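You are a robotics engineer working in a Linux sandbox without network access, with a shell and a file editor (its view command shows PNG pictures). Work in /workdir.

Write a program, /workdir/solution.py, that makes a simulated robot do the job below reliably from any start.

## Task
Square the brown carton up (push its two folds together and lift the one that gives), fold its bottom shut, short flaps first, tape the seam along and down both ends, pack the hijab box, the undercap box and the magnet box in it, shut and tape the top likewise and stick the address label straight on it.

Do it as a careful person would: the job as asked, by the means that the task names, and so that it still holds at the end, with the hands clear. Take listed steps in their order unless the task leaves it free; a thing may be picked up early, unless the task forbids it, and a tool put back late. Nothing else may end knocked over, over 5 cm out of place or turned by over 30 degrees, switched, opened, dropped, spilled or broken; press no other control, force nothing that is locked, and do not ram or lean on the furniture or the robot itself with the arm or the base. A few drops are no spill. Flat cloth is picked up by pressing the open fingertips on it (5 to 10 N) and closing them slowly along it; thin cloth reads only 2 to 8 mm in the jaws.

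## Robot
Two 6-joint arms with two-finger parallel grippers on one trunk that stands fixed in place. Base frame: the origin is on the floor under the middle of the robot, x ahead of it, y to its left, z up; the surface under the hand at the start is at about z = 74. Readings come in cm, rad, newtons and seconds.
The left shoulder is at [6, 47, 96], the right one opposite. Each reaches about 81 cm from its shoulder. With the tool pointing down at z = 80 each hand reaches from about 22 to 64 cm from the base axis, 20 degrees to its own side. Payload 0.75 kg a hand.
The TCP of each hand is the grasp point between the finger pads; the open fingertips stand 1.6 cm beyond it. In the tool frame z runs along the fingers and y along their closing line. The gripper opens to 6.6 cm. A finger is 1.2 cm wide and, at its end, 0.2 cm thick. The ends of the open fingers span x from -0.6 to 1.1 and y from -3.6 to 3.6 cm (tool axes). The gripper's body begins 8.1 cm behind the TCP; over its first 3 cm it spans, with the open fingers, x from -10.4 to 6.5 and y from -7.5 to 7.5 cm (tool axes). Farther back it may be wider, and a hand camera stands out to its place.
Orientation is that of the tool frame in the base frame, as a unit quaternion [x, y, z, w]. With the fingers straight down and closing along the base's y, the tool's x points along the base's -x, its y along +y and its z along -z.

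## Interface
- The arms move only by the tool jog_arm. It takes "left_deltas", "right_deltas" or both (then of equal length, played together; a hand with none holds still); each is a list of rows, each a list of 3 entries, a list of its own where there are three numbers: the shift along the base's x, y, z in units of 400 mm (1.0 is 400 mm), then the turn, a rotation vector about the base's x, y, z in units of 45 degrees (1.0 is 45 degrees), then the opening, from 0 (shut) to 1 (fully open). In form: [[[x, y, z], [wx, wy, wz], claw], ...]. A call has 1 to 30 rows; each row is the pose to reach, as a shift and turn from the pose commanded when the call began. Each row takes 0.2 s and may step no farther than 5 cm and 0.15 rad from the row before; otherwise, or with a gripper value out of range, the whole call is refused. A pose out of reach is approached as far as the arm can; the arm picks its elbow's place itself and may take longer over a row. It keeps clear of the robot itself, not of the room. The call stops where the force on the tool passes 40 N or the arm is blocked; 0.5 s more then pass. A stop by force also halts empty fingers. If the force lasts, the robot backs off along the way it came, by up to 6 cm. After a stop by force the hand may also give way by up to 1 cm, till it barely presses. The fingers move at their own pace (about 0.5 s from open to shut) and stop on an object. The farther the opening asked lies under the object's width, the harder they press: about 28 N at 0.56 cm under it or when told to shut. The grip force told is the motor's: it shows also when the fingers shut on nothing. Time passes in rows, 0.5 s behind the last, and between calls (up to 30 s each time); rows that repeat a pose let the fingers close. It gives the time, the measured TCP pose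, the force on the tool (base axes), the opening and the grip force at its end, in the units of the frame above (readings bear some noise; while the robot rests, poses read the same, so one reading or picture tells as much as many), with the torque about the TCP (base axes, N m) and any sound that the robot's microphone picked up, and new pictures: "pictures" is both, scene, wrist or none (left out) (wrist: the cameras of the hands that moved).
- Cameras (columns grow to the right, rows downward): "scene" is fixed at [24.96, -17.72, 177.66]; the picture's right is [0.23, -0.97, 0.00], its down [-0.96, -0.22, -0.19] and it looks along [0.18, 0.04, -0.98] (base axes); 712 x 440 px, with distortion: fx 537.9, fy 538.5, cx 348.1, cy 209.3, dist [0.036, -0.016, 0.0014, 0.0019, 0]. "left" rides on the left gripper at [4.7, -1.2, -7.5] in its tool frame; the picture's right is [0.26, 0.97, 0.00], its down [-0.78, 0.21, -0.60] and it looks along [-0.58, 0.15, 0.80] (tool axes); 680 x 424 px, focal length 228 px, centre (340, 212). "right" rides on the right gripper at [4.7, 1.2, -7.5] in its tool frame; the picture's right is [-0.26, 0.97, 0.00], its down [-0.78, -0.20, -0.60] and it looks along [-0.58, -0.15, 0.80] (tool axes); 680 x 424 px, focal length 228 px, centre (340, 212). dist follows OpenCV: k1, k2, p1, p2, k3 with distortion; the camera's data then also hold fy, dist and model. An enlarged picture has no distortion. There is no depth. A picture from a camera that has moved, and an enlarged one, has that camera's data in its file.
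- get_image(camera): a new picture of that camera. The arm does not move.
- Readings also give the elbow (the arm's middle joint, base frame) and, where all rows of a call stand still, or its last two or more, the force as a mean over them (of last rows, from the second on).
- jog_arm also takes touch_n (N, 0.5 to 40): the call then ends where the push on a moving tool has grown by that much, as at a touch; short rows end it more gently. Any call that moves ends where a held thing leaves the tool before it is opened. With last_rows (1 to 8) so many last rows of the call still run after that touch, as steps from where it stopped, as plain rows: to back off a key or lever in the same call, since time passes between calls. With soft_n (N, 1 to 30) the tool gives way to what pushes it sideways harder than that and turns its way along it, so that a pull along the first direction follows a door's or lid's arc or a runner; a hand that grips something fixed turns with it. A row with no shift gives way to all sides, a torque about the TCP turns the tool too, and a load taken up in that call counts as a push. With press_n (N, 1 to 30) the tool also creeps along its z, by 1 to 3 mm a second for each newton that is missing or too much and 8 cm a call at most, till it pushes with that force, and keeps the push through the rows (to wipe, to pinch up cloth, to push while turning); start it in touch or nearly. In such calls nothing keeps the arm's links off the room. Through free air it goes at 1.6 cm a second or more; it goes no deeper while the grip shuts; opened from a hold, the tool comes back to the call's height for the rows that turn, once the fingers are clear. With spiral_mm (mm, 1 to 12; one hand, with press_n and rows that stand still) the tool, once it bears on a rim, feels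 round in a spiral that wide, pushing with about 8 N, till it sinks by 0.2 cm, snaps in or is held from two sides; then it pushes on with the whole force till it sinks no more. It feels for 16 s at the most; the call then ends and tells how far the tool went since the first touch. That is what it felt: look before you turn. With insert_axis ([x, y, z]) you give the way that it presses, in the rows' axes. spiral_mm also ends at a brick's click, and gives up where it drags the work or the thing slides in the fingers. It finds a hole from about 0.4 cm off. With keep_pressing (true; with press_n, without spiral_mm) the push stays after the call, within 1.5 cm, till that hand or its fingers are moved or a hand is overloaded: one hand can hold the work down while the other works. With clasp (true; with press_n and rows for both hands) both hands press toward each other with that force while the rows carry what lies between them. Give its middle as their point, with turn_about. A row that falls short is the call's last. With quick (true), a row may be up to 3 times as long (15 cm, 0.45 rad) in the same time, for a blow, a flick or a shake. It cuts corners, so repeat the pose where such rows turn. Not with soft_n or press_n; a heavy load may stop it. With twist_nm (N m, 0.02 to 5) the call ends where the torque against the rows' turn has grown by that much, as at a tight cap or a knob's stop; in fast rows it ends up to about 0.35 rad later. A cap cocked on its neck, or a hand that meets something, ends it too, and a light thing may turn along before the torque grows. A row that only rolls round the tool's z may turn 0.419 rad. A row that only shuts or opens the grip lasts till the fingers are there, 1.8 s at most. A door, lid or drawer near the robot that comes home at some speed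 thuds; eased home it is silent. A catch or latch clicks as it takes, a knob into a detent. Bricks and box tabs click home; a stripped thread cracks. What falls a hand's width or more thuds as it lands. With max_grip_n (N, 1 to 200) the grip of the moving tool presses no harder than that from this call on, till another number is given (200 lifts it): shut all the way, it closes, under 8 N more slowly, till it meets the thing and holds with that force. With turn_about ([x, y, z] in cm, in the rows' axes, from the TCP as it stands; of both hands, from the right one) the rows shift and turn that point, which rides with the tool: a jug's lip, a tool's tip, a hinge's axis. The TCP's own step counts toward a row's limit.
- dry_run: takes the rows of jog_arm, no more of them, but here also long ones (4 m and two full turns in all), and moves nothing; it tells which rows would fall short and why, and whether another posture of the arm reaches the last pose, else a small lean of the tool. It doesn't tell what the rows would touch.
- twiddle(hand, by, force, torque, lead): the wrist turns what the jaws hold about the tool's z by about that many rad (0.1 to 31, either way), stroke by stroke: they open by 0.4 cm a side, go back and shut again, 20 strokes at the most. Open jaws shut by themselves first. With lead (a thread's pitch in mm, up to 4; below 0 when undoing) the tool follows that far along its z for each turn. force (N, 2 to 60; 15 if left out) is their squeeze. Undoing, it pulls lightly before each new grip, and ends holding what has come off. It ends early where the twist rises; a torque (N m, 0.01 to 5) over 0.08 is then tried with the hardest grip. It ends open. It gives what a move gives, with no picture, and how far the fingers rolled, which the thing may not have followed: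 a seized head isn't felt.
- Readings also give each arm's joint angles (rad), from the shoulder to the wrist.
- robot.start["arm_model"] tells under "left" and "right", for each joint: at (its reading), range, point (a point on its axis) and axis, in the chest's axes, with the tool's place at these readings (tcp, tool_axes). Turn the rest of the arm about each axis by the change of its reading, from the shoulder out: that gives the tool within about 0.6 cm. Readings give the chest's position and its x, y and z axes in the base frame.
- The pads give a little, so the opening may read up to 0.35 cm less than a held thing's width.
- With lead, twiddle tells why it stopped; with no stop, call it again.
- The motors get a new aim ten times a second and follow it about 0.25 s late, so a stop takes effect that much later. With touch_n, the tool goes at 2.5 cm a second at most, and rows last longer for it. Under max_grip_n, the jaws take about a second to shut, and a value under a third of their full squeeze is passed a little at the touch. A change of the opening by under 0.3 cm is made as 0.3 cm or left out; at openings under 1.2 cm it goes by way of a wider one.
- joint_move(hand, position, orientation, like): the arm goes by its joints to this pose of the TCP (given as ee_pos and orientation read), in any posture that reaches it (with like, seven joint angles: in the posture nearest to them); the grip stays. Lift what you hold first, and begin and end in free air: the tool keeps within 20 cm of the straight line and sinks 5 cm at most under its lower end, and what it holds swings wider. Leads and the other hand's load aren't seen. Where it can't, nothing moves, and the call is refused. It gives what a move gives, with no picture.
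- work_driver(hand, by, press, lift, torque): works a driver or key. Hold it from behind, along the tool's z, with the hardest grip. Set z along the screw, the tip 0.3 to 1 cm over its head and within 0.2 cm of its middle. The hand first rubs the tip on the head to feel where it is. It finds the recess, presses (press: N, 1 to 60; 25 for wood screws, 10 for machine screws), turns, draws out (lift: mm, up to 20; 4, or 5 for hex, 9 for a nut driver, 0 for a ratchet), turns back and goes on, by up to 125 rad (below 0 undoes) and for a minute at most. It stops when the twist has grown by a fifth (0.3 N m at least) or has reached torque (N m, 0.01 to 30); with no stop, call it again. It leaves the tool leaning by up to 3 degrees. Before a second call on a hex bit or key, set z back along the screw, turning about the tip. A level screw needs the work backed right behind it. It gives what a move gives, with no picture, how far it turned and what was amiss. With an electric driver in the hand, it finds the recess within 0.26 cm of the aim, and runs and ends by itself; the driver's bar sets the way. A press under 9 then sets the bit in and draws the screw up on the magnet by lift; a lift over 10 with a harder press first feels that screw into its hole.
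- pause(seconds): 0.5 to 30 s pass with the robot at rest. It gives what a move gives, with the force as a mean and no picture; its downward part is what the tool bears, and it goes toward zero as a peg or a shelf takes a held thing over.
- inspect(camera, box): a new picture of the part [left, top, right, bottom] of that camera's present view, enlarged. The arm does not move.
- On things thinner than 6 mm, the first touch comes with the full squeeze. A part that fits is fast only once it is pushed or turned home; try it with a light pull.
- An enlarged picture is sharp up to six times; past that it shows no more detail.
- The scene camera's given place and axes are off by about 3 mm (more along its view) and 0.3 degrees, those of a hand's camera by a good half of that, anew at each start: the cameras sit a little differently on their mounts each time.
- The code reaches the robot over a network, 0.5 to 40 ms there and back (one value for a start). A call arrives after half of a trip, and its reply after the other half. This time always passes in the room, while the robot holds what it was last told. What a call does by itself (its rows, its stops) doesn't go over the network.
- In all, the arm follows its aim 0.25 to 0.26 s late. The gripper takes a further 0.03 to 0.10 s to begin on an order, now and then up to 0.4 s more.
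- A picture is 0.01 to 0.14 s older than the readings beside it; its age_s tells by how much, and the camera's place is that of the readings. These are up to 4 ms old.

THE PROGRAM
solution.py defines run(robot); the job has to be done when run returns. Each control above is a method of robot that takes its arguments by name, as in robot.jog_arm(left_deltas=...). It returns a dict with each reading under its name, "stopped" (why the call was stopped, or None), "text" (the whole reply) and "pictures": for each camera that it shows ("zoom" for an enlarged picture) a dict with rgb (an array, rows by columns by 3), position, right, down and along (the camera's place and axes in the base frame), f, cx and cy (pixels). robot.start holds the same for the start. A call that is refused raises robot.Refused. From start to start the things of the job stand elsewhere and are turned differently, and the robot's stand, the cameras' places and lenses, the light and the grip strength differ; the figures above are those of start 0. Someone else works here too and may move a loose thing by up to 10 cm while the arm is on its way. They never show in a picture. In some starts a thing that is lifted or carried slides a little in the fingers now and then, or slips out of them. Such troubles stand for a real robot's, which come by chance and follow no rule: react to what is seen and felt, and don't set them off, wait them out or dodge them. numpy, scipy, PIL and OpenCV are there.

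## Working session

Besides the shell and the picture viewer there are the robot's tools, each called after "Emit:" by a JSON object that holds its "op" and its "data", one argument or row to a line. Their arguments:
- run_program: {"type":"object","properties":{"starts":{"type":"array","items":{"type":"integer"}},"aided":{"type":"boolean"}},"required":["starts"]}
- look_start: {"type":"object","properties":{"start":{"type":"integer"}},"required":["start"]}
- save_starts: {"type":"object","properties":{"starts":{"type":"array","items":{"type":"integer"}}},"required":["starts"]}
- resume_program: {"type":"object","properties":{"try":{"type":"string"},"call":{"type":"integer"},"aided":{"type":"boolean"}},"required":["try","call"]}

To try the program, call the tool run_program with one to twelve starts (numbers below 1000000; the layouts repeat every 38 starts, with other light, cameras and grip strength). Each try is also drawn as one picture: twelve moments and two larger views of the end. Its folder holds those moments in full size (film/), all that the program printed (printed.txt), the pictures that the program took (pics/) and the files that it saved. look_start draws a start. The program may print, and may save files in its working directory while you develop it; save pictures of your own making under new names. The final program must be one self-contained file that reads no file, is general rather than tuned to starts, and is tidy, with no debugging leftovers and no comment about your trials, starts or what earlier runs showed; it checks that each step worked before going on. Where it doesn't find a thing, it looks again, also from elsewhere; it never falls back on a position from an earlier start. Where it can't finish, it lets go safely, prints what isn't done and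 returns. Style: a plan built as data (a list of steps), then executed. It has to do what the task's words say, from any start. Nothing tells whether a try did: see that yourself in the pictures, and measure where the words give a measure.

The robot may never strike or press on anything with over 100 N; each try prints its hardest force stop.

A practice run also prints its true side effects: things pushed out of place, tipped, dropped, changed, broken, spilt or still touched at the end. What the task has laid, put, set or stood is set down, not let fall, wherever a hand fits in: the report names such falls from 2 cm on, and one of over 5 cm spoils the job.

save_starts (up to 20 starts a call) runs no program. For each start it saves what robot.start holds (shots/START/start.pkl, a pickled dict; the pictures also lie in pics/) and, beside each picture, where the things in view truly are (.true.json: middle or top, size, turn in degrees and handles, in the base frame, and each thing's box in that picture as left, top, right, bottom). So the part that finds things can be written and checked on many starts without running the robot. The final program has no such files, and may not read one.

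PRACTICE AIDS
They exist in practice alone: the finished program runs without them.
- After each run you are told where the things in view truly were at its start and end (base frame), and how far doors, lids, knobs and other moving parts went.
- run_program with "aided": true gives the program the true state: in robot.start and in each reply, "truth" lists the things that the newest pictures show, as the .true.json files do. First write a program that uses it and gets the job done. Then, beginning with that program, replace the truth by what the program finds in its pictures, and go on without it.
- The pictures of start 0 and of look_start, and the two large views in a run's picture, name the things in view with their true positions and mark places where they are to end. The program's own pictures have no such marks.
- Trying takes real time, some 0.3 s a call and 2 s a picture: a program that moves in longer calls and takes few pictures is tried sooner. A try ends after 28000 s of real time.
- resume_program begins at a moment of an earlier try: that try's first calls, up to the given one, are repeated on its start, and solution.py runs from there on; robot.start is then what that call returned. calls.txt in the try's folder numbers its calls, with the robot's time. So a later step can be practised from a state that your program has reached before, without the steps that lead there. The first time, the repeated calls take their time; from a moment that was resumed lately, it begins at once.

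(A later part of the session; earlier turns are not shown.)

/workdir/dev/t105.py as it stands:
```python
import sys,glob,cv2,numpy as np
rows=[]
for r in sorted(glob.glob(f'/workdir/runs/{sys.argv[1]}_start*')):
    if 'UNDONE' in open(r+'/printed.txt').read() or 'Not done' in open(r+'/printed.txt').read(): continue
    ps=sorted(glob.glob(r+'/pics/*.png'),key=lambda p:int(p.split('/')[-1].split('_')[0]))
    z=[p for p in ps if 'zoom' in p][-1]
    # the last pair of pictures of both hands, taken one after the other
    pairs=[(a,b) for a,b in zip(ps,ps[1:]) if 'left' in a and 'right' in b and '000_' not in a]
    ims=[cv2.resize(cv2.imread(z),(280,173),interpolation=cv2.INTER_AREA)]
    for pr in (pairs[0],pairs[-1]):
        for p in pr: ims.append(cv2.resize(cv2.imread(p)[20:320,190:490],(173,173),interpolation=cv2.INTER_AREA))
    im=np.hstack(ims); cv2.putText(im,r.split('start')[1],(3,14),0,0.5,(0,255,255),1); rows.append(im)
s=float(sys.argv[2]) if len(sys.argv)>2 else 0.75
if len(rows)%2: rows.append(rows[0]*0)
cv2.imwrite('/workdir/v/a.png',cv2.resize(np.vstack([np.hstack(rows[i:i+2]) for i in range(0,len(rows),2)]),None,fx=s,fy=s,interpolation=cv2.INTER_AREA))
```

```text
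truly, at the start (base frame, cm): hijab box middle [37.5, 8.0, 75.9], turned 2.0 degrees; brown carton inside top [43.9, -12.8, 81.8], turned -94.0 degrees; undercap box middle [49.8, 5.1, 75.7], turned -98.0 degrees; magnet box middle [37.3, 27.8, 75.3], turned 108.0 degrees; address label middle [56.0, 19.0, 81.5], turned -90.0 degrees; brown carton front bottom flap middle [39.5, -12.5, 74.2], turned to 0.0 degrees (shut 90.0, open 0.0); brown carton left bottom flap middle [40.1, -9.0, 74.8], turned to 0.0 degrees (shut 90.0, open 0.0); brown carton back bottom flap middle [38.5, -27.4, 75.1], turned to 0.0 degrees (shut 90.0, open 0.0); brown carton left wall middle [48.6, -9.6, 74.8], turned to 2.0 degrees (shut 90.0, open 0.0); brown carton back wall middle [47.4, -28.0, 75.1], turned to 178.0 degrees (shut 90.0, open 0.0); brown carton left top flap middle [57.1, -10.1, 74.8], turned to 0.0 degrees (shut 90.0, open 0.0); brown carton front top flap middle [57.2, -13.7, 74.2], turned to 0.0 degrees (shut 90.0, open 0.0); brown carton back top flap middle [56.2, -28.6, 75.1], turned to 0.0 degrees (shut 90.0, open 0.0); rung bracket middle [32.5, 35.5, 76.1], turned -94.0 degrees; rung bracket middle [38.3, 35.5, 76.1], turned -90.0 degrees; label feeder middle [58.6, 19.0, 77.7], turned -90.0 degrees
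truly, at the end (base frame, cm): brown carton middle [42.1, -10.3, 79.2], turned -46.0 degrees; address label middle [39.1, -13.5, 84.5], turned -138.0 degrees; rung bracket middle [32.5, 35.5, 76.1], turned -94.0 degrees; rung bracket middle [38.3, 35.5, 76.1], turned -90.0 degrees; brown carton back top flap middle [34.2, -18.7, 84.3], turned to 90.1 degrees (shut 90.0, open 0.0); brown carton right top flap middle [41.8, -21.3, 83.8], turned to 91.6 degrees (shut 90.0, open 0.0); brown carton back wall middle [31.5, -21.4, 79.2], turned to 92.4 degrees (shut 90.0, open 0.0); rung bracket middle [44.1, 35.5, 76.1], turned -86.0 degrees; rung middle [46.5, 40.7, 75.9], turned 0.0 degrees; rung middle [46.5, 45.5, 75.9], turned 0.0 degrees; rung middle [46.5, 50.3, 75.9], turned 0.0 degrees; brown carton right wall middle [44.5, -24.0, 79.2], turned to 87.6 degrees (shut 90.0, open 0.0); rung rest middle [46.5, 45.5, 75.0], turned -90.0 degrees; red tape gun middle [48.9, -51.4, 76.9], turned 17.0 degrees; rung bracket middle [49.9, 35.5, 76.1], turned -94.0 degrees; brown carton front top flap middle [39.4, -13.0, 84.3], turned to 90.1 degrees (shut 90.0, open 0.0)
truly, parts that move: brown carton front bottom flap turns from 90 (shut) to 0 (open) degrees: 0 at the start, -1.5 to 90.4 on the way, 90 at the end; brown carton left bottom flap turns from 90 (shut) to 0 (open) degrees: 0 at the start, 0 to 154.6 on the way, 89.7 at the end; brown carton back bottom flap turns from 90 (shut) to 0 (open) degrees: 0 at the start, -1.5 to 90.4 on the way, 90 at the end; brown carton left wall turns from 90 (shut) to 0 (open) degrees: 2 at the start, 2 to 135 on the way, 87.6 at the end; brown carton back wall turns from 90 (shut) to 0 (open) degrees: 178 at the start, 45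 to 178 on the way, 92.4 at the end; brown carton left top flap turns from 90 (shut) to 0 (open) degrees: 0 at the start, 0 to 151.3 on the way, 91.6 at the end; brown carton front top flap turns from 90 (shut) to 0 (open) degrees: 0 at the start, -70.2 to 90.4 on the way, 90.1 at the end; brown carton back top flap turns from 90 (shut) to 0 (open) degrees: 0 at the start, -75.3 to 90.4 on the way, 90.1 at the end
Trying to move the boxes out of the way: the hijab box is no longer where it was.
ALL DONE

start 178: the program ran to its end; ended at 1333 s after 632 calls; force stops 0; side effects: none; picture: runs/199_start178/film.png
truly, at the start (base frame, cm): brown carton middle [49.2, -7.9, 74.2], turned -80.0 degrees; hijab box middle [61.2, 10.6, 75.9], turned -174.0 degrees; brown carton inside top [44.8, -8.7, 81.8], turned -80.0 degrees; undercap box middle [44.5, 12.5, 75.7], turned -58.0 degrees; magnet box middle [48.4, 27.4, 75.3], turned 30.0 degrees; address label middle [63.2, 29.5, 81.5], turned -126.0 degrees; brown carton left bottom flap middle [40.2, -6.0, 74.8], turned to 0.0 degrees (shut 90.0, open 0.0); brown carton front bottom flap middle [40.4, -9.5, 74.2], turned to 0.0 degrees (shut 90.0, open 0.0); rung bracket middle [42.5, 40.5, 76.1], turned -94.0 degrees; rung bracket middle [48.3, 40.5, 76.1], turned -90.0 degrees; brown carton left wall middle [48.6, -4.4, 74.8], turned to 2.0 degrees (shut 90.0, open 0.0); rung bracket middle [54.1, 40.5, 76.1], turned -86.0 degrees; label feeder middle [65.3, 28.0, 77.7], turned -126.0 degrees; brown carton back bottom flap middle [43.1, -24.2, 75.1], turned to 0.0 degrees (shut 90.0, open 0.0); rung bracket middle [59.9, 40.5, 76.1], turned -94.0 degrees; brown carton back wall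 middle [51.8, -22.7, 75.1], turned to 178.0 degrees (shut 90.0, open 0.0)
truly, at the end (base frame, cm): brown carton middle [47.4, -9.1, 79.2], turned -47.0 degrees; hijab box middle [41.2, -14.6, 76.2], turned 44.0 degrees; brown carton inside top [41.7, -14.3, 74.8], turned -47.0 degrees; undercap box middle [41.6, -14.5, 79.8], turned -135.0 degrees; magnet box middle [41.6, -14.9, 82.8], turned -135.0 degrees; address label middle [63.2, 29.5, 81.5], turned -126.0 degrees; brown carton back top flap middle [38.8, -17.9, 86.6], turned to 53.0 degrees (shut 90.0, open 0.0); brown carton back wall middle [36.5, -20.0, 79.2], turned to 92.5 degrees (shut 90.0, open 0.0); brown carton left top flap middle [37.1, -9.1, 83.8], turned to 92.5 degrees (shut 90.0, open 0.0); rung bracket middle [42.5, 40.5, 76.1], turned -94.0 degrees; brown carton front top flap middle [45.1, -11.2, 86.6], turned to 52.8 degrees (shut 90.0, open 0.0); brown carton right top flap middle [46.8, -20.1, 83.6], turned to 94.3 degrees (shut 90.0, open 0.0); brown carton left wall middle [34.3, -6.4, 79.2], turned to 87.5 degrees (shut 90.0, open 0.0); rung bracket middle [48.3, 40.5, 76.1], turned -90.0 degrees; red tape gun middle [41.0, -40.3, 78.1], turned -8.0 degrees; brown carton back bottom flap middle [39.3, -17.4, 74.2], turned to 90.0 degrees (shut 90.0, open 0.0)
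truly, parts that move: brown carton left bottom flap turns from 90 (shut) to 0 (open) degrees: 0 at the start, 0 to 154.9 on the way, 90.1 at the end; brown carton front bottom flap turns from 90 (shut) to 0 (open) degrees: 0 at the start, -1.5 to 90.4 on the way, 90 at the end; brown carton left wall turns from 90 (shut) to 0 (open) degrees: 2 at the start, 2 to 135 on the way, 87.5 at the end; brown carton back bottom flap turns from 90 (shut) to 0 (open) degrees: 0 at the start, -1.5 to 90.5 on the way, 90 at the end; brown carton back wall turns from 90 (shut) to 0 (open) degrees: 178 at the start, 45 to 178 on the way, 92.5 at the end; brown carton right bottom flap turns from 90 (shut) to 0 (open) degrees: -0 at the start, -0 to 157.4 on the way, 91.9 at the end; brown carton right wall turns from 90 (shut) to 0 (open) degrees: 2 at the start, 2 to 135 on the way, 87.5 at the end; brown carton left top flap turns from 90 (shut) to 0 (open) degrees: 0 at the start, 0 to 153 on the way, 92.5 at the end
Trying to pack the undercap box: the undercap box does not come up.
Trying to tape the top: the arm stopped (stopped in row 6 (right hand): the held thing left the tool; the commanded pose is now the measured one).
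Trying to tape the top: the tape gun is not to be seen.
Trying to tape the top: the tape gun is not to be seen.
Trying to tape the top: the tape gun is not to be seen.
UNDONE tape the top

start 185: the program ran to its end; ended at 1338 s after 707 calls; force stops 1, the hardest at 49 N; side effects: none; picture: runs/199_start185/film.png
truly, at the start (base frame, cm): brown carton middle [44.0, -10.5, 74.2], turned -90.0 degrees; hijab box middle [36.2, 6.2, 75.9], turned 179.0 degrees; brown carton inside top [39.5, -10.5, 81.8], turned -90.0 degrees; undercap box middle [36.0, 16.8, 75.7], turned -3.0 degrees; magnet box middle [47.8, 5.0, 75.3], turned 88.0 degrees; address label middle [56.0, 19.0, 81.5], turned -90.0 degrees; brown carton front bottom flap middle [35.1, -10.5, 74.2], turned to 0.0 degrees (shut 90.0, open 0.0); brown carton left bottom flap middle [35.5, -7.0, 74.8], turned to 0.0 degrees (shut 90.0, open 0.0); brown carton left wall middle [44.0, -7.0, 74.8], turned to 2.0 degrees (shut 90.0, open 0.0); brown carton back bottom flap middle [35.1, -25.5, 75.1], turned to 0.0 degrees (shut 90.0, open 0.0); brown carton back wall middle [44.0, -25.5, 75.1], turned to 178.0 degrees (shut 90.0, open 0.0); brown carton front top flap middle [52.9, -10.5, 74.2], turned to 0.0 degrees (shut 90.0, open 0.0); brown carton left top flap middle [52.5, -7.0, 74.8], turned to 0.0 degrees (shut 90.0, open 0.0); brown carton back top flap middle [52.9, -25.5, 75.1], turned to 0.0 degrees (shut 90.0, open 0.0); rung bracket middle [32.5, 35.5, 76.1], turned -94.0 degrees; rung bracket middle [38.3, 35.5, 76.1], turned -90.0 degrees
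truly, at the end (base frame, cm): brown carton middle [42.9, -10.2, 79.3], turned -47.0 degrees; address label middle [39.7, -14.1, 84.5], turned -136.0 degrees; rung bracket middle [32.5, 35.5, 76.1], turned -94.0 degrees; rung bracket middle [38.3, 35.5, 76.1], turned -90.0 degrees; rung bracket middle [44.1, 35.5, 76.1], turned -86.0 degrees; rung middle [46.5, 40.7, 75.9], turned 0.0 degrees; rung middle [46.5, 45.5, 75.9], turned 0.0 degrees; rung bracket middle [49.9, 35.5, 76.1], turned -94.0 degrees; rung rest middle [46.5, 45.5, 75.0], turned -90.0 degrees; rung middle [46.5, 50.3, 75.9], turned 0.0 degrees; red tape gun middle [47.4, -51.6, 76.9], turned 10.0 degrees; rung bracket middle [55.7, 35.5, 76.1], turned -90.0 degrees
truly, parts that move: brown carton front bottom flap turns from 90 (shut) to 0 (open) degrees: 0 at the start, -1.5 to 90.5 on the way, 90 at the end; brown carton left bottom flap turns from 90 (shut) to 0 (open) degrees: 0 at the start, 0 to 154.3 on the way, 89.8 at the end; brown carton left wall turns from 90 (shut) to 0 (open) degrees: 2 at the start, 2 to 135 on the way, 87.6 at the end; brown carton back bottom flap turns from 90 (shut) to 0 (open) degrees: 0 at the start, -1.5 to 90.5 on the way, 90 at the end; brown carton back wall turns from 90 (shut) to 0 (open) degrees: 178 at the start, 45 to 178 on the way, 92.4 at the end; brown carton front top flap turns from 90 (shut) to 0 (open) degrees: 0 at the start, -86.7 to 90.4 on the way, 90.1 at the end; brown carton left top flap turns from 90 (shut) to 0 (open) degrees: 0 at the start, 0 to 152.5 on the way, 92.2 at the end; brown carton back top flap turns from 90 (shut) to 0 (open) degrees: 0 at the start, -62.3 to 90.4 on the way, 89.9 at the end
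Trying to spread the long top flaps: the arm stopped (stopped in row 3 (left hand): the force on the tool passed its limit at 49 N (the readings are from after the stop); the commanded pose is now the measured one).
ALL DONE

start 152: the program ran to its end; ended at 1344 s after 704 calls; force stops 0; side effects: none; picture: runs/199_start152/film.png
truly, at the start (base frame, cm): brown carton middle [46.4, -24.6, 74.2], turned -86.0 degrees; hijab box middle [48.5, -4.2, 75.9], turned 1.0 degrees; brown carton inside top [41.9, -24.9, 81.8], turned -86.0 degrees; undercap box middle [34.2, 6.2, 75.7], turned -29.0 degrees; magnet box middle [33.9, 18.7, 75.3], turned 44.0 degrees; address label middle [56.4, 12.7, 81.5], turned -126.0 degrees; brown carton left bottom flap middle [37.7, -21.7, 74.8], turned to 0.0 degrees (shut 90.0, open 0.0); brown carton front bottom flap middle [37.5, -25.2, 74.2], turned to 0.0 degrees (shut 90.0, open 0.0); brown carton left wall middle [46.1, -21.1, 74.8], turned to 2.0 degrees (shut 90.0, open 0.0); rung bracket middle [32.5, 25.5, 76.1], turned -94.0 degrees; rung bracket middle [38.3, 25.5, 76.1], turned -90.0 degrees; rung bracket middle [44.1, 25.5, 76.1], turned -86.0 degrees; label feeder middle [58.5, 11.2, 77.7], turned -126.0 degrees; brown carton back bottom flap middle [38.6, -40.2, 75.1], turned to 0.0 degrees (shut 90.0, open 0.0); brown carton back wall middle [47.5, -39.6, 75.1], turned to 178.0 degrees (shut 90.0, open 0.0); brown carton left top flap middle [54.6, -20.5, 74.8], turned to 0.0 degrees (shut 90.0, open 0.0)
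truly, at the end (base frame, cm): brown carton middle [42.9, -10.3, 79.3], turned -46.0 degrees; address label middle [39.3, -14.1, 84.5], turned -133.0 degrees; rung bracket middle [32.5, 25.5, 76.1], turned -94.0 degrees; rung bracket middle [38.3, 25.5, 76.1], turned -90.0 degrees; rung middle [46.5, 35.5, 75.9], turned 0.0 degrees; rung middle [46.5, 40.3, 75.9], turned 0.0 degrees; rung middle [46.5, 30.7, 75.9], turned 0.0 degrees; rung bracket middle [44.1, 25.5, 76.1], turned -86.0 degrees; rung rest middle [46.5, 35.5, 75.0], turned -90.0 degrees; rung bracket middle [49.9, 25.5, 76.1], turned -94.0 degrees; red tape gun middle [50.1, -58.5, 76.9], turned 19.0 degrees; rung bracket middle [55.7, 25.5, 76.1], turned -90.0 degrees
truly, parts that move: brown carton left bottom flap turns from 90 (shut) to 0 (open) degrees: 0 at the start, 0 to 154 on the way, 89.7 at the end; brown carton front bottom flap turns from 90 (shut) to 0 (open) degrees: 0 at the start, 0 to 90.4 on the way, 90 at the end; brown carton left wall turns from 90 (shut) to 0 (open) degrees: 2 at the start, 2 to 135 on the way, 87.6 at the end; brown carton back bottom flap turns from 90 (shut) to 0 (open) degrees: 0 at the start, 0 to 90.4 on the way, 90 at the end; brown carton back wall turns from 90 (shut) to 0 (open) degrees: 178 at the start, 45 to 178 on the way, 92.4 at the end; brown carton left top flap turns from 90 (shut) to 0 (open) degrees: 0 at the start, -1.5 to 154.1 on the way, 92.4 at the end; brown carton back top flap turns from 90 (shut) to 0 (open) degrees: 0 at the start, -73.2 to 90.4 on the way, 89.9 at the end; brown carton front top flap turns from 90 (shut) to 0 (open) degrees: 0 at the start, -73.7 to 90.4 on the way, 90.1 at the end
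ALL DONE

start 177: the program ran to its end; ended at 1514 s after 780 calls; force stops 0; side effects: none; picture: runs/199_start177/film.png
truly, at the start (base frame, cm): brown carton middle [34.1, -23.6, 74.2], turned -82.0 degrees; hijab box middle [48.7, 1.9, 75.9], turned -79.0 degrees; brown carton inside top [29.7, -24.3, 81.8], turned -82.0 degrees; undercap box middle [35.6, 2.7, 75.7], turned 0.0 degrees; magnet box middle [33.9, -6.0, 75.3], turned 8.0 degrees; address label middle [58.3, 12.4, 81.5], turned -89.0 degrees; brown carton back wall middle [36.3, -38.5, 75.1], turned to 178.0 degrees (shut 90.0, open 0.0); brown carton back bottom flap middle [27.5, -39.7, 75.1], turned to 0.0 degrees (shut 90.0, open 0.0); brown carton left wall middle [33.7, -20.2, 74.8], turned to 2.0 degrees (shut 90.0, open 0.0); brown carton front bottom flap middle [25.4, -24.9, 74.2], turned to 0.0 degrees (shut 90.0, open 0.0); brown carton back top flap middle [45.0, -37.2, 75.1], turned to 0.0 degrees (shut 90.0, open 0.0); brown carton left bottom flap middle [25.2, -21.4, 74.8], turned to 0.0 degrees (shut 90.0, open 0.0); brown carton front top flap middle [42.9, -22.4, 74.2], turned to 0.0 degrees (shut 90.0, open 0.0); brown carton left top flap middle [42.1, -19.0, 74.8], turned to 0.0 degrees (shut 90.0, open 0.0); rung bracket middle [32.5, 25.5, 76.1], turned -94.0 degrees; rung bracket middle [38.3, 25.5, 76.1], turned -90.0 degrees
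truly, at the end (base frame, cm): brown carton middle [42.2, -10.0, 79.2], turned -47.0 degrees; address label middle [38.9, -13.8, 84.5], turned -136.0 degrees; rung bracket middle [32.5, 25.5, 76.1], turned -94.0 degrees; rung bracket middle [38.3, 25.5, 76.1], turned -90.0 degrees; rung middle [46.5, 35.5, 75.9], turned 0.0 degrees; rung middle [46.5, 40.3, 75.9], turned 0.0 degrees; rung middle [46.5, 30.7, 75.9], turned 0.0 degrees; rung bracket middle [44.1, 25.5, 76.1], turned -86.0 degrees; rung rest middle [46.5, 35.5, 75.0], turned -90.0 degrees; rung bracket middle [49.9, 25.5, 76.1], turned -94.0 degrees; red tape gun middle [54.3, -56.6, 76.9], turned 15.0 degrees; rung bracket middle [55.7, 25.5, 76.1], turned -90.0 degrees
truly, parts that move: brown carton back wall turns from 90 (shut) to 0 (open) degrees: 178 at the start, 45 to 178 on the way, 92.5 at the end; brown carton back bottom flap turns from 90 (shut) to 0 (open) degrees: 0 at the start, -1.5 to 90.4 on the way, 90 at the end; brown carton left wall turns from 90 (shut) to 0 (open) degrees: 2 at the start, 2 to 135 on the way, 87.5 at the end; brown carton front bottom flap turns from 90 (shut) to 0 (open) degrees: 0 at the start, -1.5 to 90.4 on the way, 90 at the end; brown carton back top flap turns from 90 (shut) to 0 (open) degrees: 0 at the start, -74.7 to 90.4 on the way, 89.9 at the end; brown carton left bottom flap turns from 90 (shut) to 0 (open) degrees: 0 at the start, 0 to 153.5 on the way, 89.7 at the end; brown carton front top flap turns from 90 (shut) to 0 (open) degrees: 0 at the start, -69.9 to 89.9 on the way, 89.9 at the end; brown carton left top flap turns from 90 (shut) to 0 (open) degrees: 0 at the start, -0.7 to 154 on the way, 92.9 at the end
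Trying to fold the long top flaps: the long flaps do not fold down.
ALL DONE
```

```bash
cd /workdir; grep -H tipped runs/199_*/log.txt | cut -c6-; grep -A40 '>> 16 ' runs/199_start178/log.txt | cut -c1-210 | head -60; grep -B6 -A2 'XX' runs/199_start155/log.txt | cut -c1-200 | head -24; grep -A3 'XX' runs/199_start185/log.txt | cut -c1-330; python dev/t105.py 199 0.8
```

```text
199_start125/log.txt:   tipped 36 42 upright -12
199_start125/log.txt:   tipped 0 56 upright 56
199_start127/log.txt:   tipped 6 53 upright 53
199_start131/log.txt:   tipped 6 69 upright 69
199_start145/log.txt:   tipped -6 76 upright 71
199_start152/log.txt:   tipped 12 13 upright 8
199_start155/log.txt:   tipped 0 53 upright 53
199_start171/log.txt:   tipped 0 38 upright 38
199_start172/log.txt:   tipped 0 53 upright 53
199_start177/log.txt:   tipped 0 89 upright 89
199_start178/log.txt:   tipped 0 68 upright 68
199_start185/log.txt:   tipped 12 44 upright 10
199_start185/log.txt:   tipped 0 32 upright 32
>> 16 tape the top call 555 t=1066 19:37:20
   fit_standing_carton ([41.2, -4.8, -47.6], (54, 85, 50, 90, 0)) TRUE [41.2, -4.5, -48.0] {'btf': 53, 'bw': 92, 'rtf': 94, 'ltf': 92, 'ftf': 53, 'rw': 88, 'bbf': 90} (79.2, 90) 9.4s
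   confirm [-0.1, 0.1, 0.0] 0 0.42 0.42
   squeeze 4 missing -0.6 F [-0.4, 4.2, 0.8] [1.6, -4.6, 0.5] lag [-0.0, 0.4] give 0.23 0.35
   fit_standing_carton ([41.9, -14.7, -47.1], (54, 90, 54, 90, 0)) TRUE [41.9, -14.2, -47.0] {'btf': 53, 'bw': 92, 'ltf': 92, 'ftf': 53, 'rtf': 94, 'lw': 88, 'bbf': 90, 'rw': 88} (79.2, 90) 4.7s
   grip 8.7 2.25
   grip 32.9 2.19
   gun hold True [0.5, 0.0, -0.2] -2.1 2.19
   gun_sits_well True TRUE droop -1 centre [0.5, 0.4, 2.6] handle [-8.8, -1.6, 2.8] 0.9s
   !! call 581 stopped in row 6 (right hand): the held thing left the tool; the commanded pose is now the measured one 
XX call 581 Trouble('the arm stopped (stopped in row 6 (right hand): the held thing left the tool; the commanded pose is now the measured one)') move:439 < go:444 < shift:447 < take_gun:2102 < tape_seam:2384
   fit_standing_carton ([41.9, -14.7, -47.1], (54, 90, 54, 90, 0)) TRUE [41.9, -14.2, -47.0] {'btf': 53, 'bw': 92, 'ltf': 92, 'ftf': 53, 'rtf': 94, 'lw': 88, 'bbf': 90} (79.2, 90) 3.6s
XX call 599 Trouble('the tape gun is not to be seen') find:1213 < find_gun:1331 < take_gun:2087 < tape_seam:2384
   fit_standing_carton ([41.9, -14.7, -47.2], (54, 90, 54, 90, 0)) TRUE [41.9, -14.2, -47.0] {'btf': 53, 'bw': 92, 'ltf': 92, 'ftf': 53, 'rtf': 94, 'lw': 88, 'bbf': 90} (79.2, 90) 2.6s
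XX call 614 Trouble('the tape gun is not to be seen') find:1213 < find_gun:1331 < take_gun:2087 < tape_seam:2384
   fit_standing_carton ([41.9, -14.7, -47.3], (54, 90, 54, 90, 0)) TRUE [41.9, -14.2, -47.0] {'btf': 53, 'bw': 92, 'ltf': 92, 'ftf': 53, 'rtf': 94, 'lw': 88, 'bbf': 90} (79.2, 90) 3.0s
XX call 629 Trouble('the tape gun is not to be seen') find:1213 < find_gun:1331 < take_gun:2087 < tape_seam:2384
END ['tape the top'] 1333.2 19:43:03
   gun_sits_well True TRUE droop 2 centre [0.2, -0.3, 3.1] handle [-9.1, -2.3, 2.8] 1.1s
   grip 11.1 2.18
   grip 0.0 5.88
   fit_standing_carton ([37.2, -15.7, -46.6], (90, 90, 90, 90, 0)) TRUE [36.6, -15.3, -46.0] {'fbf': 90, 'rbf': 91, 'rw': 88, 'bbf': 90, 'lbf': 94, 'ftf': 0, 'rtf': 0} (86.6, 90) 2.3s
   tape ######################################## ........................................
   tape end ###################. ..............###... ............
XX call 349 Trouble('the tape does not cover the seam and both ends') tape_seam:2388
   fit_standing_carton ([37.2, -15.8, -46.5], (90, 90, 90, 90, 0)) TRUE [36.6, -15.3, -46.0] {'fbf': 90, 'rbf': 91, 'rw': 88, 'bbf': 90, 'lbf': 94, 'ftf': 0, 'rtf': 0} (86.6, 90) 2.2s
   tape ######################################## ........................................
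--
   hold_now undercap box [0.1, 0.0, -0.1] -0.6 0.88
   packed [0.0, 0.0, 0.0] -2
== saved s13 call 559 t=1053
>> 13 pack the magnet box call 559 t=1053 19:35:21
   fit_standing_carton ([35.4, -4.6, -43.6], (-36, 0, -42, 0, 0)) TRUE [35.3, -4.3, -45.0] {'btf': -39, 'rtf': 0, 'bw': 92} (79.2, 90) 13.7s
   look_closely magnet box None exp [57.8, 24.5, -93.3] TRUE ([64.2, 25.5, 75.3], -87.0, 0) 3.0s
XX call 570 Trouble('the magnet box is no longer where it was') hover_over:2644 < take_box:2664 < pack:2842
   fit_standing_carton ([35.5, -4.8, -44.0], (-36, 0, -42, 0, 0)) TRUE [35.3, -4.3, -45.0] {'btf': -39, 'rtf': 0, 'bw': 92} (79.2, 90) 12.0s
   find_boxes m [64.3, 25.4, 93.1] T ([64.2, 25.5, 75.3], -87.0) 3.2s
XX call 395 Trouble('the arm stopped (stopped in row 3 (left hand): the force on the tool passed its limit at 49 N (the readings are from after the stop); the commanded pose is now the measured one)') move:439 < bend_long_flaps:1965 < spread_long_flaps:2000
   fit_standing_carton ([37.1, -3.9, -46.8], (0, 0, -6, 0, 0)) TRUE [37.4, -4.0, -47.0] {'btf': -1, 'rtf': 0, 'ltf': 0} (79.2, 90) 5.5s
   confirm [0.2, 0.1, 0.0] 0 0.41 0.4
   fit_standing_carton ([34.8, -6.9, -41.3], (-34, 0, -48, 0, 0)) TRUE [35.0, -6.8, -43.0] {'btf': -35, 'rtf': 0, 'bw': 92, 'rw': 88} (79.2, 90) 6.5s
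```

View /workdir/v/a.png

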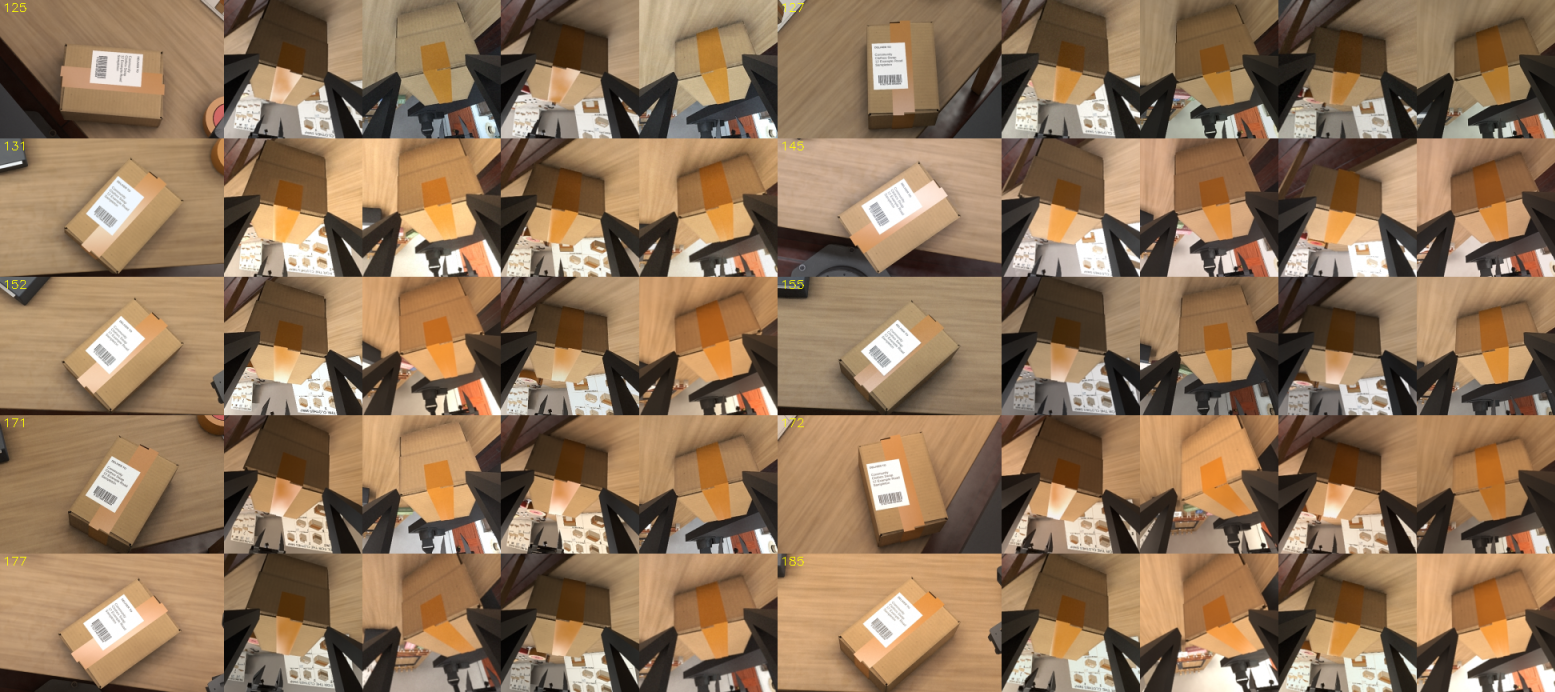

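```bash
cd /workdir; cat src/60_tape.py
```

```text
# --------------------------------------------------------------------------------------------
# Taping
# --------------------------------------------------------------------------------------------

# The right hand's pose in the gun's axes as it takes the handle. Friction alone does not keep the
# heavy head up, so the gun is let tip between the fingers until its handle rests against the hand.
GUN_GRASP = Pose(vec(-3.4, -1.8, 2.3), lean(X, 7, 180))
GUN_HOLD = Pose(vec(-3.95, -1.8, 1.75), lean(X, 49, 180))
GUN_TOE = vec(16, 0, 0)
LOOSE_GRIP, FULL_GRIP = 10, 200
GUN_WEIGHT = 4.5
GUN_EXTENT = np.array([(along, across, up) for up in (0, 2 * GUN_MIDDLE) for along, across in
                       ((-15.5, -1.8), (-9, -1.8), (0, 5), (8, 5.5), (16, 0), (16, -6.5), (8, -6.5))])
ROLLER_RADIUS = 1.2
TAPE_WIDTH, TAIL = 4.8, 4.5

# On the seam the gun leans toward the robot until the roller's near end bears right under the
# fingers. More upright, it would rock from one flap onto the other and stop laying tape.
SEAM_LEAN, WALL_LEAN = 12, 2

# The degrees by which the handle has twisted for each cm that it has forced the fingers apart.
PRYING = 35


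def taping_place(job):
    x = max(37.0, job.room.edge + 7)
    return Place(x, np.interp(x, (37, 42), (-15.5, -14.5)), -47)


def tipping_path(place, slid=ZERO):
    """The right hand's way from the lying gun's handle up, with the gun's head left on the table.

    The gun is turned a little about the handle if the wrist needs that.
    """
    def path(twist):
        handle, axes = place.world(GUN_GRASP.p + slid), turn(Z, twist) @ place.axes
        spoke = GUN_GRASP.p + slid - GUN_TOE
        return [Pose(handle + axes @ (turn(Y, angle) @ spoke - spoke),
                     axes @ turn(Y, -min(13, angle / 2)) @ GUN_GRASP.R) for angle in range(0, 43, 7)]

    return max(map(path, (0, 3.5, -3.5, 7, -7)), key=lambda poses: min(0.0, best_posture('right', poses)[1]))


def holds_gun(job):
    return 1.5 < job.right.opening < 4.0


def note_gun_hold(job, hold):
    job.gun_hold = hold
    roller, centre, extent = ((points - hold.p) @ hold.R for points in
                              (GUN_ROLLER, vec(2, 0, GUN_MIDDLE), GUN_EXTENT))
    job.right.carry(roller, GUN_WEIGHT, centre, extent)


def seen_gun_hold(view, pose):
    """The TCP's pose in the gun's axes for which handle and hub cover most red and least else, or None."""
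    handle = np.vstack([slab((-10, -1.8), (-2.85, -0.75), GUN_MIDDLE + up) for up in (-1.3, 1.3)])
    red = ndimage.grey_closing(view.likeness(DEEP_RED)[::2, ::2], size=(9, 9)) - 0.5

    def merit(hold):
        mask = np.zeros(red.shape, np.uint8)
        for corners in (handle, lying_gun()[1]):
            pixels = np.clip(8 * view.project(seen_on(corners, hold, pose)), -1e5, 1e5)
            cv2.fillConvexPoly(mask, cv2.convexHull(pixels.astype(np.int32)), 1, shift=4)
        return float(red[mask > 0].sum()) / red.size

    hold, score = best_hold(GUN_HOLD, merit, range(-4, 3), (-1, 0, 1), np.arange(-15, 46, 7.5))
    return hold if score > 0.008 else None


def gun_sits_well(job, slide=1.3, swing=9):
    """Looks how the gun sits between the fingers. Tells whether it can be worked with like that."""
    hold = seen_gun_hold(job.wrist_view(job.right), job.right.pose) or job.gun_hold
    log('   gun hold', hold is not job.gun_hold, rnd(hold.p - GUN_HOLD.p), rnd(np.degrees(rotvec(hold.R @ GUN_HOLD.R.T))[1]), job.right.opening)
    note_gun_hold(job, hold)
    return holds_gun(job) and same_hold(hold, GUN_HOLD, slide, swing)


def take_gun(job):
    body, arm = job.body, job.right
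    for tried in range(5):
        find_gun(job)
        path = tipping_path(job.gun)
        body.reach(arm, moved(path[0], 14 * Z)._replace(grip=0.9), *path)
        body.shift(arm, -7 * Z)
        body.settle(arm)
        seen = fit_gun(job.wrist_view(arm), job.gun, 2.5, 10)
        if seen and seen.near(job.gun, 1.5 + 0.15 * tried, 10, 360):
            body.go(arm, path[0], speed=1.5)
            body.settle(arm)
            body.go(arm, Pose(grip=0), hold=14, max_grip_n=LOOSE_GRIP)
            note_gun_hold(job, GUN_HOLD)
            job.gun_home = job.gun_home or job.gun
            body.go(arm, *path, speed=1, hold=3, may_stop=True)
            body.go(arm, Pose(), hold=3, max_grip_n=FULL_GRIP)
            if gun_sits_well(job):
                body.shift(arm, 9 * Z - 6 * X, speed=2)
                return
            if not holds_gun(job):
                leave_gun(job)
            elif job.gun.near(job.gun_home, 3, 15, 360):
                lay_gun_down(job, job.gun)
            else:
                body.shift(arm, 5 * Z, speed=1.5)
                put_gun_back(job)
        else:
            body.shift(arm, 10 * Z)
    raise Trouble('the tape gun does not come up')


def lay_gun_down(job, place):
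    """Sets the gun's head on the table, lets it swing flat between the fingers and lets go."""
    body, arm = job.body, job.right
    path = tipping_path(place, job.gun_hold.p - GUN_HOLD.p)[::-1]
    body.go(arm, *path[:3], speed=1, may_stop=True)
    body.go(arm, *path[3:], speed=1, may_stop=True, max_grip_n=LOOSE_GRIP)
    job.gun = place
    leave_gun(job)


def leave_gun(job):
    body, arm = job.body, job.right
    arm.empty()
    job.gun_hold = None
    body.go(arm, arm.pose, Pose(grip=0.9), hold=2, max_grip_n=FULL_GRIP)
    body.go(arm, moved(arm.goal, -8 * arm.goal.R[:, 2]), moved(arm.goal, 20 * Z))


def put_gun_back(job):
    """Lays the gun down where it was taken from."""
    body, arm, path = job.body, job.right, tipping_path(job.gun_home)[::-1]
    body.reach(arm, moved(path[0], 9 * Z - 6 * X), *path)
    gun_sits_well(job)
    body.go(arm, moved(path[0], 2 * Z), speed=2)
    body.settle(arm)
    lay_gun_down(job, job.gun_home)


def tidy_gun_away(job):
    """Sees to it that the gun lies where it was taken from."""
    for _ in range(3):
        find_gun(job)
        if job.gun.near(job.gun_home, 3, 15, 360):
            job.gun_home = None
            return
        take_gun(job)
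        put_gun_back(job)
    raise Trouble('the tape gun is not back in its place')


class Roller:
    """The gun's roller, feeling its way over the carton.

    Points are in the carton's axes, from the middle of its top.
    """

    def __init__(self, job):
        self.job, self.arm, self.place, self.top = job, job.right, job.carton, job.rim + 0.2
        self.handle, self.twist, self.sense, self.cuts = self.arm.opening, 0.0, 1, 0
        self.take_face(X, 4.5, WALL_LEAN)

    def take_face(self, normal, force, leaning):
        """Sets the face to roll on next, and the force and the sideways lean to do that with."""
        self.normal, self.wanted, self.push, self.leaning, self.lead = normal, force, force - 1, leaning, ZERO

    def pose(self, tilt, point, push=ZERO):
        """The pose that puts the roller at a point, with the gun upright and its top tilted ahead."""
        place = self.place
        axes = turn(place.u, self.leaning) @ turn(place.n, -tilt) @ np.column_stack([-Z, place.u, -place.n])
        return self.arm.at(place.world(point + self.top * Z), axes @ self.job.gun_hold.R, 0,
                           place.axes @ push)

    def force(self):
        return self.arm.force(free=self.place.n) @ self.place.axes

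    def note_twist(self):
        """Follows the handle as the load twists it between the fingers. The first wall twists it ahead."""
        pried = PRYING * max(0.0, self.arm.opening - self.handle)
        if self.normal[0] < 1 and pried < 1.2:
            self.sense = -1
        self.arm.point = turn(self.job.gun_hold.R[2], self.sense * pried - self.twist) @ self.arm.point
        self.twist = self.sense * pried

    def at(self):
        return self.place.local(self.arm.place()) - self.top * Z

    def learn(self, error):
        """Notes that the roller is farther than it was taken to be by that much."""
        self.arm.point = self.arm.point + self.place.axes @ error @ self.arm.pose.R

    def go(self, tilt, point, push=ZERO):
        self.job.body.go(self.arm, self.pose(tilt, point + self.lead, push), speed=1.2, spin=0.06)
        self.cuts += self.job.body.heard.count('snap')
        if not holds_gun(self.job):
            raise Trouble('the tape gun has slipped out of the fingers')
        self.note_twist()
        return point - self.at()

    def hover(self, tilt, point):
        """Comes to a point in the air, against the pull of the tape."""
        for _ in range(4):
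            off = self.go(tilt, point)
            self.lead = np.clip(self.lead + 0.8 * off, -2.5, 2.5)
            if norm(off) < 0.5:
                return

    def sight(self):
        """Learns how far aside the roller is from the tape that runs to it, as the scene camera shows it."""
        along, across, up = self.at()
        guess = self.place.shifted(along, across)
        band = plate(vec(-ROLLER_RADIUS, -TAPE_WIDTH / 2, self.top + up),
                     vec(-ROLLER_RADIUS, TAPE_WIDTH / 2, self.top + up), vec(4.7, 0, 3))
        rims = [band[[0, 1]], band[[1, 2]], band[[3, 0]]]
        seen, score = Edges(self.job.zoom(guess.at(2, 0, self.top), 9)).fit(rims, guess, 3, 3)
        log('   sight score', round(score, 2), rnd(guess.local(seen.at())), round(seen.yaw - guess.yaw, 1))
        if score > 0.4:
            self.learn(guess.local(seen.at()) * Y)

    def press(self, tilt, point):
        """Rolls on to a point on the face, never back, and presses on it as hard as the fingers allow.

        The roller is steered toward the near side only: the other way, the gun would fold between the fingers.
        """
        normal, ahead, cuts = self.normal, np.cross(self.normal, Y), self.cuts
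        self.lead = self.lead - (self.lead @ normal) * normal
        for _ in range(5):
            point = point + max(0.0, (self.at() - point) @ ahead) * ahead
            off, force = self.go(tilt, point, -self.push * normal), self.force() @ normal
            deep, give = off @ normal, self.arm.give(self.place.axes @ normal)
            self.lead = np.clip(self.lead + 0.6 * (off - deep * normal), -2.5, (2.5, self.lead[1], 2.5))
            self.lead -= min(0.0, self.lead @ ahead) * ahead
            bears = force > 0.45 * self.wanted or self.twist * normal[0] > 1
            if self.cuts > cuts:
                return
            if not bears:
                self.learn(0.6 * normal)
                continue
            missing = min(self.wanted - force, (6 - abs(self.twist)) / 2)
            self.learn(np.clip(deep, -0.6, 0.6) * normal)
            self.push = float(np.clip(self.push + missing - np.clip(deep, -0.6, 0.6) / give,
                                      0.7 * self.wanted, 1.5 * self.wanted))
            if missing < 0.25 * self.wanted and norm(off) < 1.2:
                return
        if not bears:
            raise Trouble('the tape gun does not bear on the carton')
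        if norm(off) > 2.5:
            raise Trouble('the tape gun is caught on the carton')

    def roll_off(self, tilt, up):
        """Rolls on along the top until the roller sinks over its edge, which tells where that is."""
        for along in np.arange(1 - END, -3.5 - END, -1):
            if self.go(tilt, vec(along, -0.3, up), -0.75 * self.push * Z)[2] > 0.35:
                self.place = self.place.shifted(np.clip(self.at()[0] + END + 0.8, -1.8, 1.2))
                return


def easiest(hand, options):
    """The first of these paths that an arm follows easily, or else the easiest."""
    return max(options, key=lambda path: min(0.05, best_posture(hand, path)[1]))


def holding_paths(place, top):
    """The left hand's ways onto both long flaps near their end, and from there onto the far one."""
    def path(first, second):
        both, far = place.at(-6.5, 0, top), place.at(-3, 5.9, top)
        ahead, aside = lean(place.u, first), lean(heading(place.yaw - 55), second)
        return [tip_at(both + 12 * Z - 3 * place.u, ahead, 1), tip_at(both, ahead, 1),
                tip_at(both + 5 * Z - 3 * place.u, ahead, 0),
                tip_at(far + 5 * Z - 6 * place.u + 2 * place.n, aside, 0), tip_at(far, aside, 0)]

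    return easiest('left', [path(*tilts) for tilts in ((45, 50), (45, 56), (45, 62), (30, 35), (20, 20))])


def press_down(job, arm, pose, force):
    job.body.go(arm, moved(pose, 1.5 * Z)._replace(push=-4 * Z), speed=1.5)
    job.body.go(arm, pose._replace(push=-force * Z), speed=1)


def run_tape(job):
    """Holds the long flaps shut and draws one strip up one end, along the seam and down the other."""
    body, left, right, roller = job.body, job.left, job.right, Roller(job)
    holding, out = holding_paths(job.carton, roller.top), END + ROLLER_RADIUS
    riding = ROLLER_RADIUS + TAPE_WIDTH / 2 * sin_cos(SEAM_LEAN)[0]
    body.reach(left, *holding)
    confirm_carton(job)
    body.go(left, moved(holding[1], 7.5 * Z))
    body.settle(left)
    press_down(job, left, holding[1], 10)
    body.reach(right, *(roller.pose(tilt, vec(along, 0, up)) for tilt, along, up in (
        (-32, out + 3, 5), (-32, out, -TAIL), (3, 8, 1.2), (3, -9, 1.2), (56, -out, 1.2), (32, -out, -TAIL))))
    if not gun_sits_well(job, 2.2, 14):
        raise Trouble('the tape gun has slid in the fingers')
    roller.hover(-32, vec(out + 3, 0, 1))
    roller.sight()
    roller.hover(-32, vec(out + 2.2, 0, -TAIL))
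    for up in (-TAIL, -3.2, -1.4):
        roller.press(-32, vec(out, 0, up))
    roller.take_face(Z, 7.5, SEAM_LEAN)
    roller.go(-28, vec(out + 0.3, 0.3, 3))
    roller.hover(0, vec(END - 3, 0.6, 3))
    for along, across in ((END - 3, 0.6), (5.5, 0.3), (2.8, 0.1)):
        roller.press(3, vec(along, across, riding))
    body.go(left, moved(holding[1], Z)._replace(push=ZERO), *holding[2:4], moved(holding[4], 3 * Z))
    body.settle(left)
    press_down(job, left, holding[4], 10)
    for along in np.linspace(0, 2.2 - END, 4):
        roller.press(3, vec(along, along / 30, riding))
    roller.roll_off(3, riding)
    roller.take_face(-X, 4.8, WALL_LEAN)
    roller.go(10, vec(-out - 1.5, 0, 3))
    roller.hover(50, vec(-out - 1.5, 0, 2))
    roller.hover(56, vec(-out - 1.5, 0, -2.5))
    cuts = roller.cuts
    for tilt, up in ((56, -2.5), (55, -4), (53, -5.2), (46, -5.7), (39, -6), (33, -6.3), (28, -6.5)):
        roller.press(tilt, vec(-out, 0, up))
        if roller.cuts > cuts:
            break
    roller.go(tilt, roller.at() - 2.5 * X)
    body.shift(right, 14 * Z, speed=2)
    body.go(left, moved(holding[4], Z)._replace(push=ZERO), moved(holding[3], 4 * Z))
    job.stand_clear(arms=[left])
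    job.flaps = SHUT


def tape_signs(view, place, line):
    """Along a line on the carton: where its middle is more orange than the card to both sides,
    where it is glossy, and where the dark line of a bare seam shows."""
    def colours(across):
        points = place.world(line + np.multiply.outer(across, Y)[:, None])
        return np.stack([view.sample(view.log[..., channel], points) for channel in range(3)])

    middle = colours(np.linspace(-1.3, 1.3, 53))
    red, green, blue = np.median(middle, axis=1, keepdims=True) - colours(vec(-4.8, 4.8))
    groove = ndimage.grey_closing(middle[0], size=(15, 1)) - middle[0]
    glossy = (red > -0.03) & (np.abs([red, green, blue]).max(axis=0) > 0.06)
    return (red - blue > 0.14).all(axis=0), glossy.all(axis=0), groove.max(axis=0) > 0.07


def tape_round_end(view, place, rim, side):
    """Tells whether tape runs unbroken from the top round an end's edge and down its wall."""
    edge = vec(side * END, 0, rim + 0.2)
    orange, glossy, seam = tape_signs(view, place, np.linspace(edge - 4 * side * X, edge, 20))
    wall = tape_signs(view, place, np.linspace(edge - 0.7 * Z, edge - 3 * Z, 12))[0]
    log('   tape end', *(''.join('.#'[int(c)] for c in x) for x in (orange | glossy, seam, wall)))
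    return (seam & ~orange & ~glossy).mean() < 0.18 and wall.mean() > 0.6


def tape_down_ends(job):
    """Looks at both ends with the hands' cameras. Tells whether tape runs down them."""
    place = job.carton

    def looking(side):
        ways = [heading(bearing(side * place.u) + swing) for swing in (0, 20, -20, 40, -40)]
        return easiest('left' if side > 0 else 'right', [
            [tip_at(place.at(-side * END, 0, job.rim + 5) - 7 * way, lean(way, 30), 1)] for way in ways])[0]

    job.body.travel([each_side(job, looking)])
    job.body.settle(job.left, job.right)
    return all(tape_round_end(job.wrist_view(arm), place, job.rim, MIRROR[arm.hand]) for arm in job.body.arms)


def tape_on_seam(view, place, rim):
    orange, glossy, seam = tape_signs(view, place, np.linspace((1.5 - END, 0, rim + 0.2),
                                                               (END - 1.5, 0, rim + 0.2), 40))
    log('   tape', *(''.join('.#'[int(c)] for c in x) for x in (orange | glossy, seam)))
    return (orange | glossy).mean() > 0.3 and seam.mean() < 0.06


def is_taped(job):
    find_carton(job)
    return tape_on_seam(job.zoom(job.carton.at(up=job.rim), 15), job.carton, job.rim) and tape_down_ends(job)


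def tape_seam(job):
    if job.flaps == SHUT and is_taped(job):
        return
    job.flaps = AJAR
    shift_carton(job, taping_place(job), 1.5, 3)
    take_gun(job)
    run_tape(job)
    put_gun_back(job)
    if not is_taped(job):
        raise Trouble('the tape does not cover the seam and both ends')
```

```bash
cd /workdir; ls runs/199_start178/pics | grep png | tail -32 | tr '\n' ' '; sed -n 574,600p runs/199_start178/calls.txt | tr '\n' ';'; grep -l 'held thing left' runs/1[3-9]*/log.txt | while read f; do echo $f $(grep -c 'held thing left' $f) $(grep 'XX' $f | grep -c gun) $(tail -1 $f | cut -c1-40); done | cut -c6- | tail -30
```

```text
528_scene.png 529_left.png 537_zoom.png 538_zoom.png 540_scene.png 554_zoom.png 555_zoom.png 557_scene.png 566_zoom.png 568_scene.png 588_zoom.png 589_zoom.png 591_scene.png 600_zoom.png 602_scene.png 607_right.png 613_right.png 621_zoom.png 623_scene.png 626_right.png 629_right.png 632_right.png 637_zoom.png 639_scene.png 642_right.png 645_right.png 648_right.png 652_zoom.png 654_scene.png 657_right.png 660_right.png 663_right.png 574 1103.6 s get_image;575 1105.7 s jog_arm;576 1106.4 s jog_arm;577 1110.0 s jog_arm;578 1114.9 s jog_arm;579 1116.2 s jog_arm;580 1116.3 s get_image;581 1118.5 s jog_arm;582 1119.7 s jog_arm;583 1121.2 s jog_arm;584 1126.0 s jog_arm;585 1128.7 s jog_arm;586 1129.4 s joint_move;587 1130.1 s jog_arm;588 1130.1 s inspect;589 1133.9 s jog_arm;590 1133.9 s get_image;591 1149.6 s jog_arm;592 1150.3 s jog_arm;593 1150.3 s get_image;594 1165.0 s jog_arm;595 1165.7 s jog_arm;596 1165.7 s get_image;597 1191.0 s jog_arm;598 1191.8 s jog_arm;599 1191.8 s get_image;600 1194.6 s jog_arm;190_start100/log.txt 4 0 END [] 1405.5 17:27:29
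190_start101/log.txt 4 0 END [] 1499.2 17:26:50
190_start102/log.txt 1 0 END ['fold the long bottom flaps'] 448.9
190_start104/log.txt 2 0 END [] 1302.9 17:24:10
190_start111/log.txt 2 0 END [] 1350.1 17:24:22
190_start113/log.txt 3 0 END ['stick the label on'] 1278.6 17:24:
190_start62/log.txt 6 0 END [] 1496.7 17:26:40
190_start75/log.txt 3 0 END ['stick the label on'] 1263.8 17:23:
190_start76/log.txt 7 0 END ['stick the label on'] 1576.8 17:27:
190_start90/log.txt 2 0 END [] 1353.0 17:24:03
190_start92/log.txt 1 0 END [] 1474.3 17:26:19
192_start114/log.txt 3 0 END [] 1377.4 18:31:33
192_start116/log.txt 2 0 END [] 1297.1 18:28:39
192_start118/log.txt 2 0 END [] 1278.0 18:29:09
192_start120/log.txt 1 0 END [] 1332.5 18:30:13
192_start123/log.txt 5 0 END [] 1459.0 18:30:25
192_start124/log.txt 3 0 END [] 1319.2 18:28:19
192_start129/log.txt 2 0 END [] 1374.6 18:30:22
192_start132/log.txt 3 0 END [] 1296.1 18:29:32
199_start125/log.txt 2 0 END [] 1324.0 19:40:44
199_start127/log.txt 2 0 END [] 1326.0 19:42:15
199_start131/log.txt 4 0 END [] 1324.0 19:40:30
199_start145/log.txt 3 0 END [] 1335.1 19:41:14
199_start152/log.txt 5 0 END [] 1343.8 19:42:31
199_start155/log.txt 2 0 END [] 1499.2 19:43:04
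199_start171/log.txt 2 0 END [] 1291.0 19:40:31
199_start172/log.txt 3 0 END [] 1364.7 19:41:47
199_start177/log.txt 2 0 END [] 1514.5 19:43:04
199_start178/log.txt 5 4 END ['tape the top'] 1333.2 19:43:03
199_start185/log.txt 2 0 END [] 1338.3 19:41:19
```

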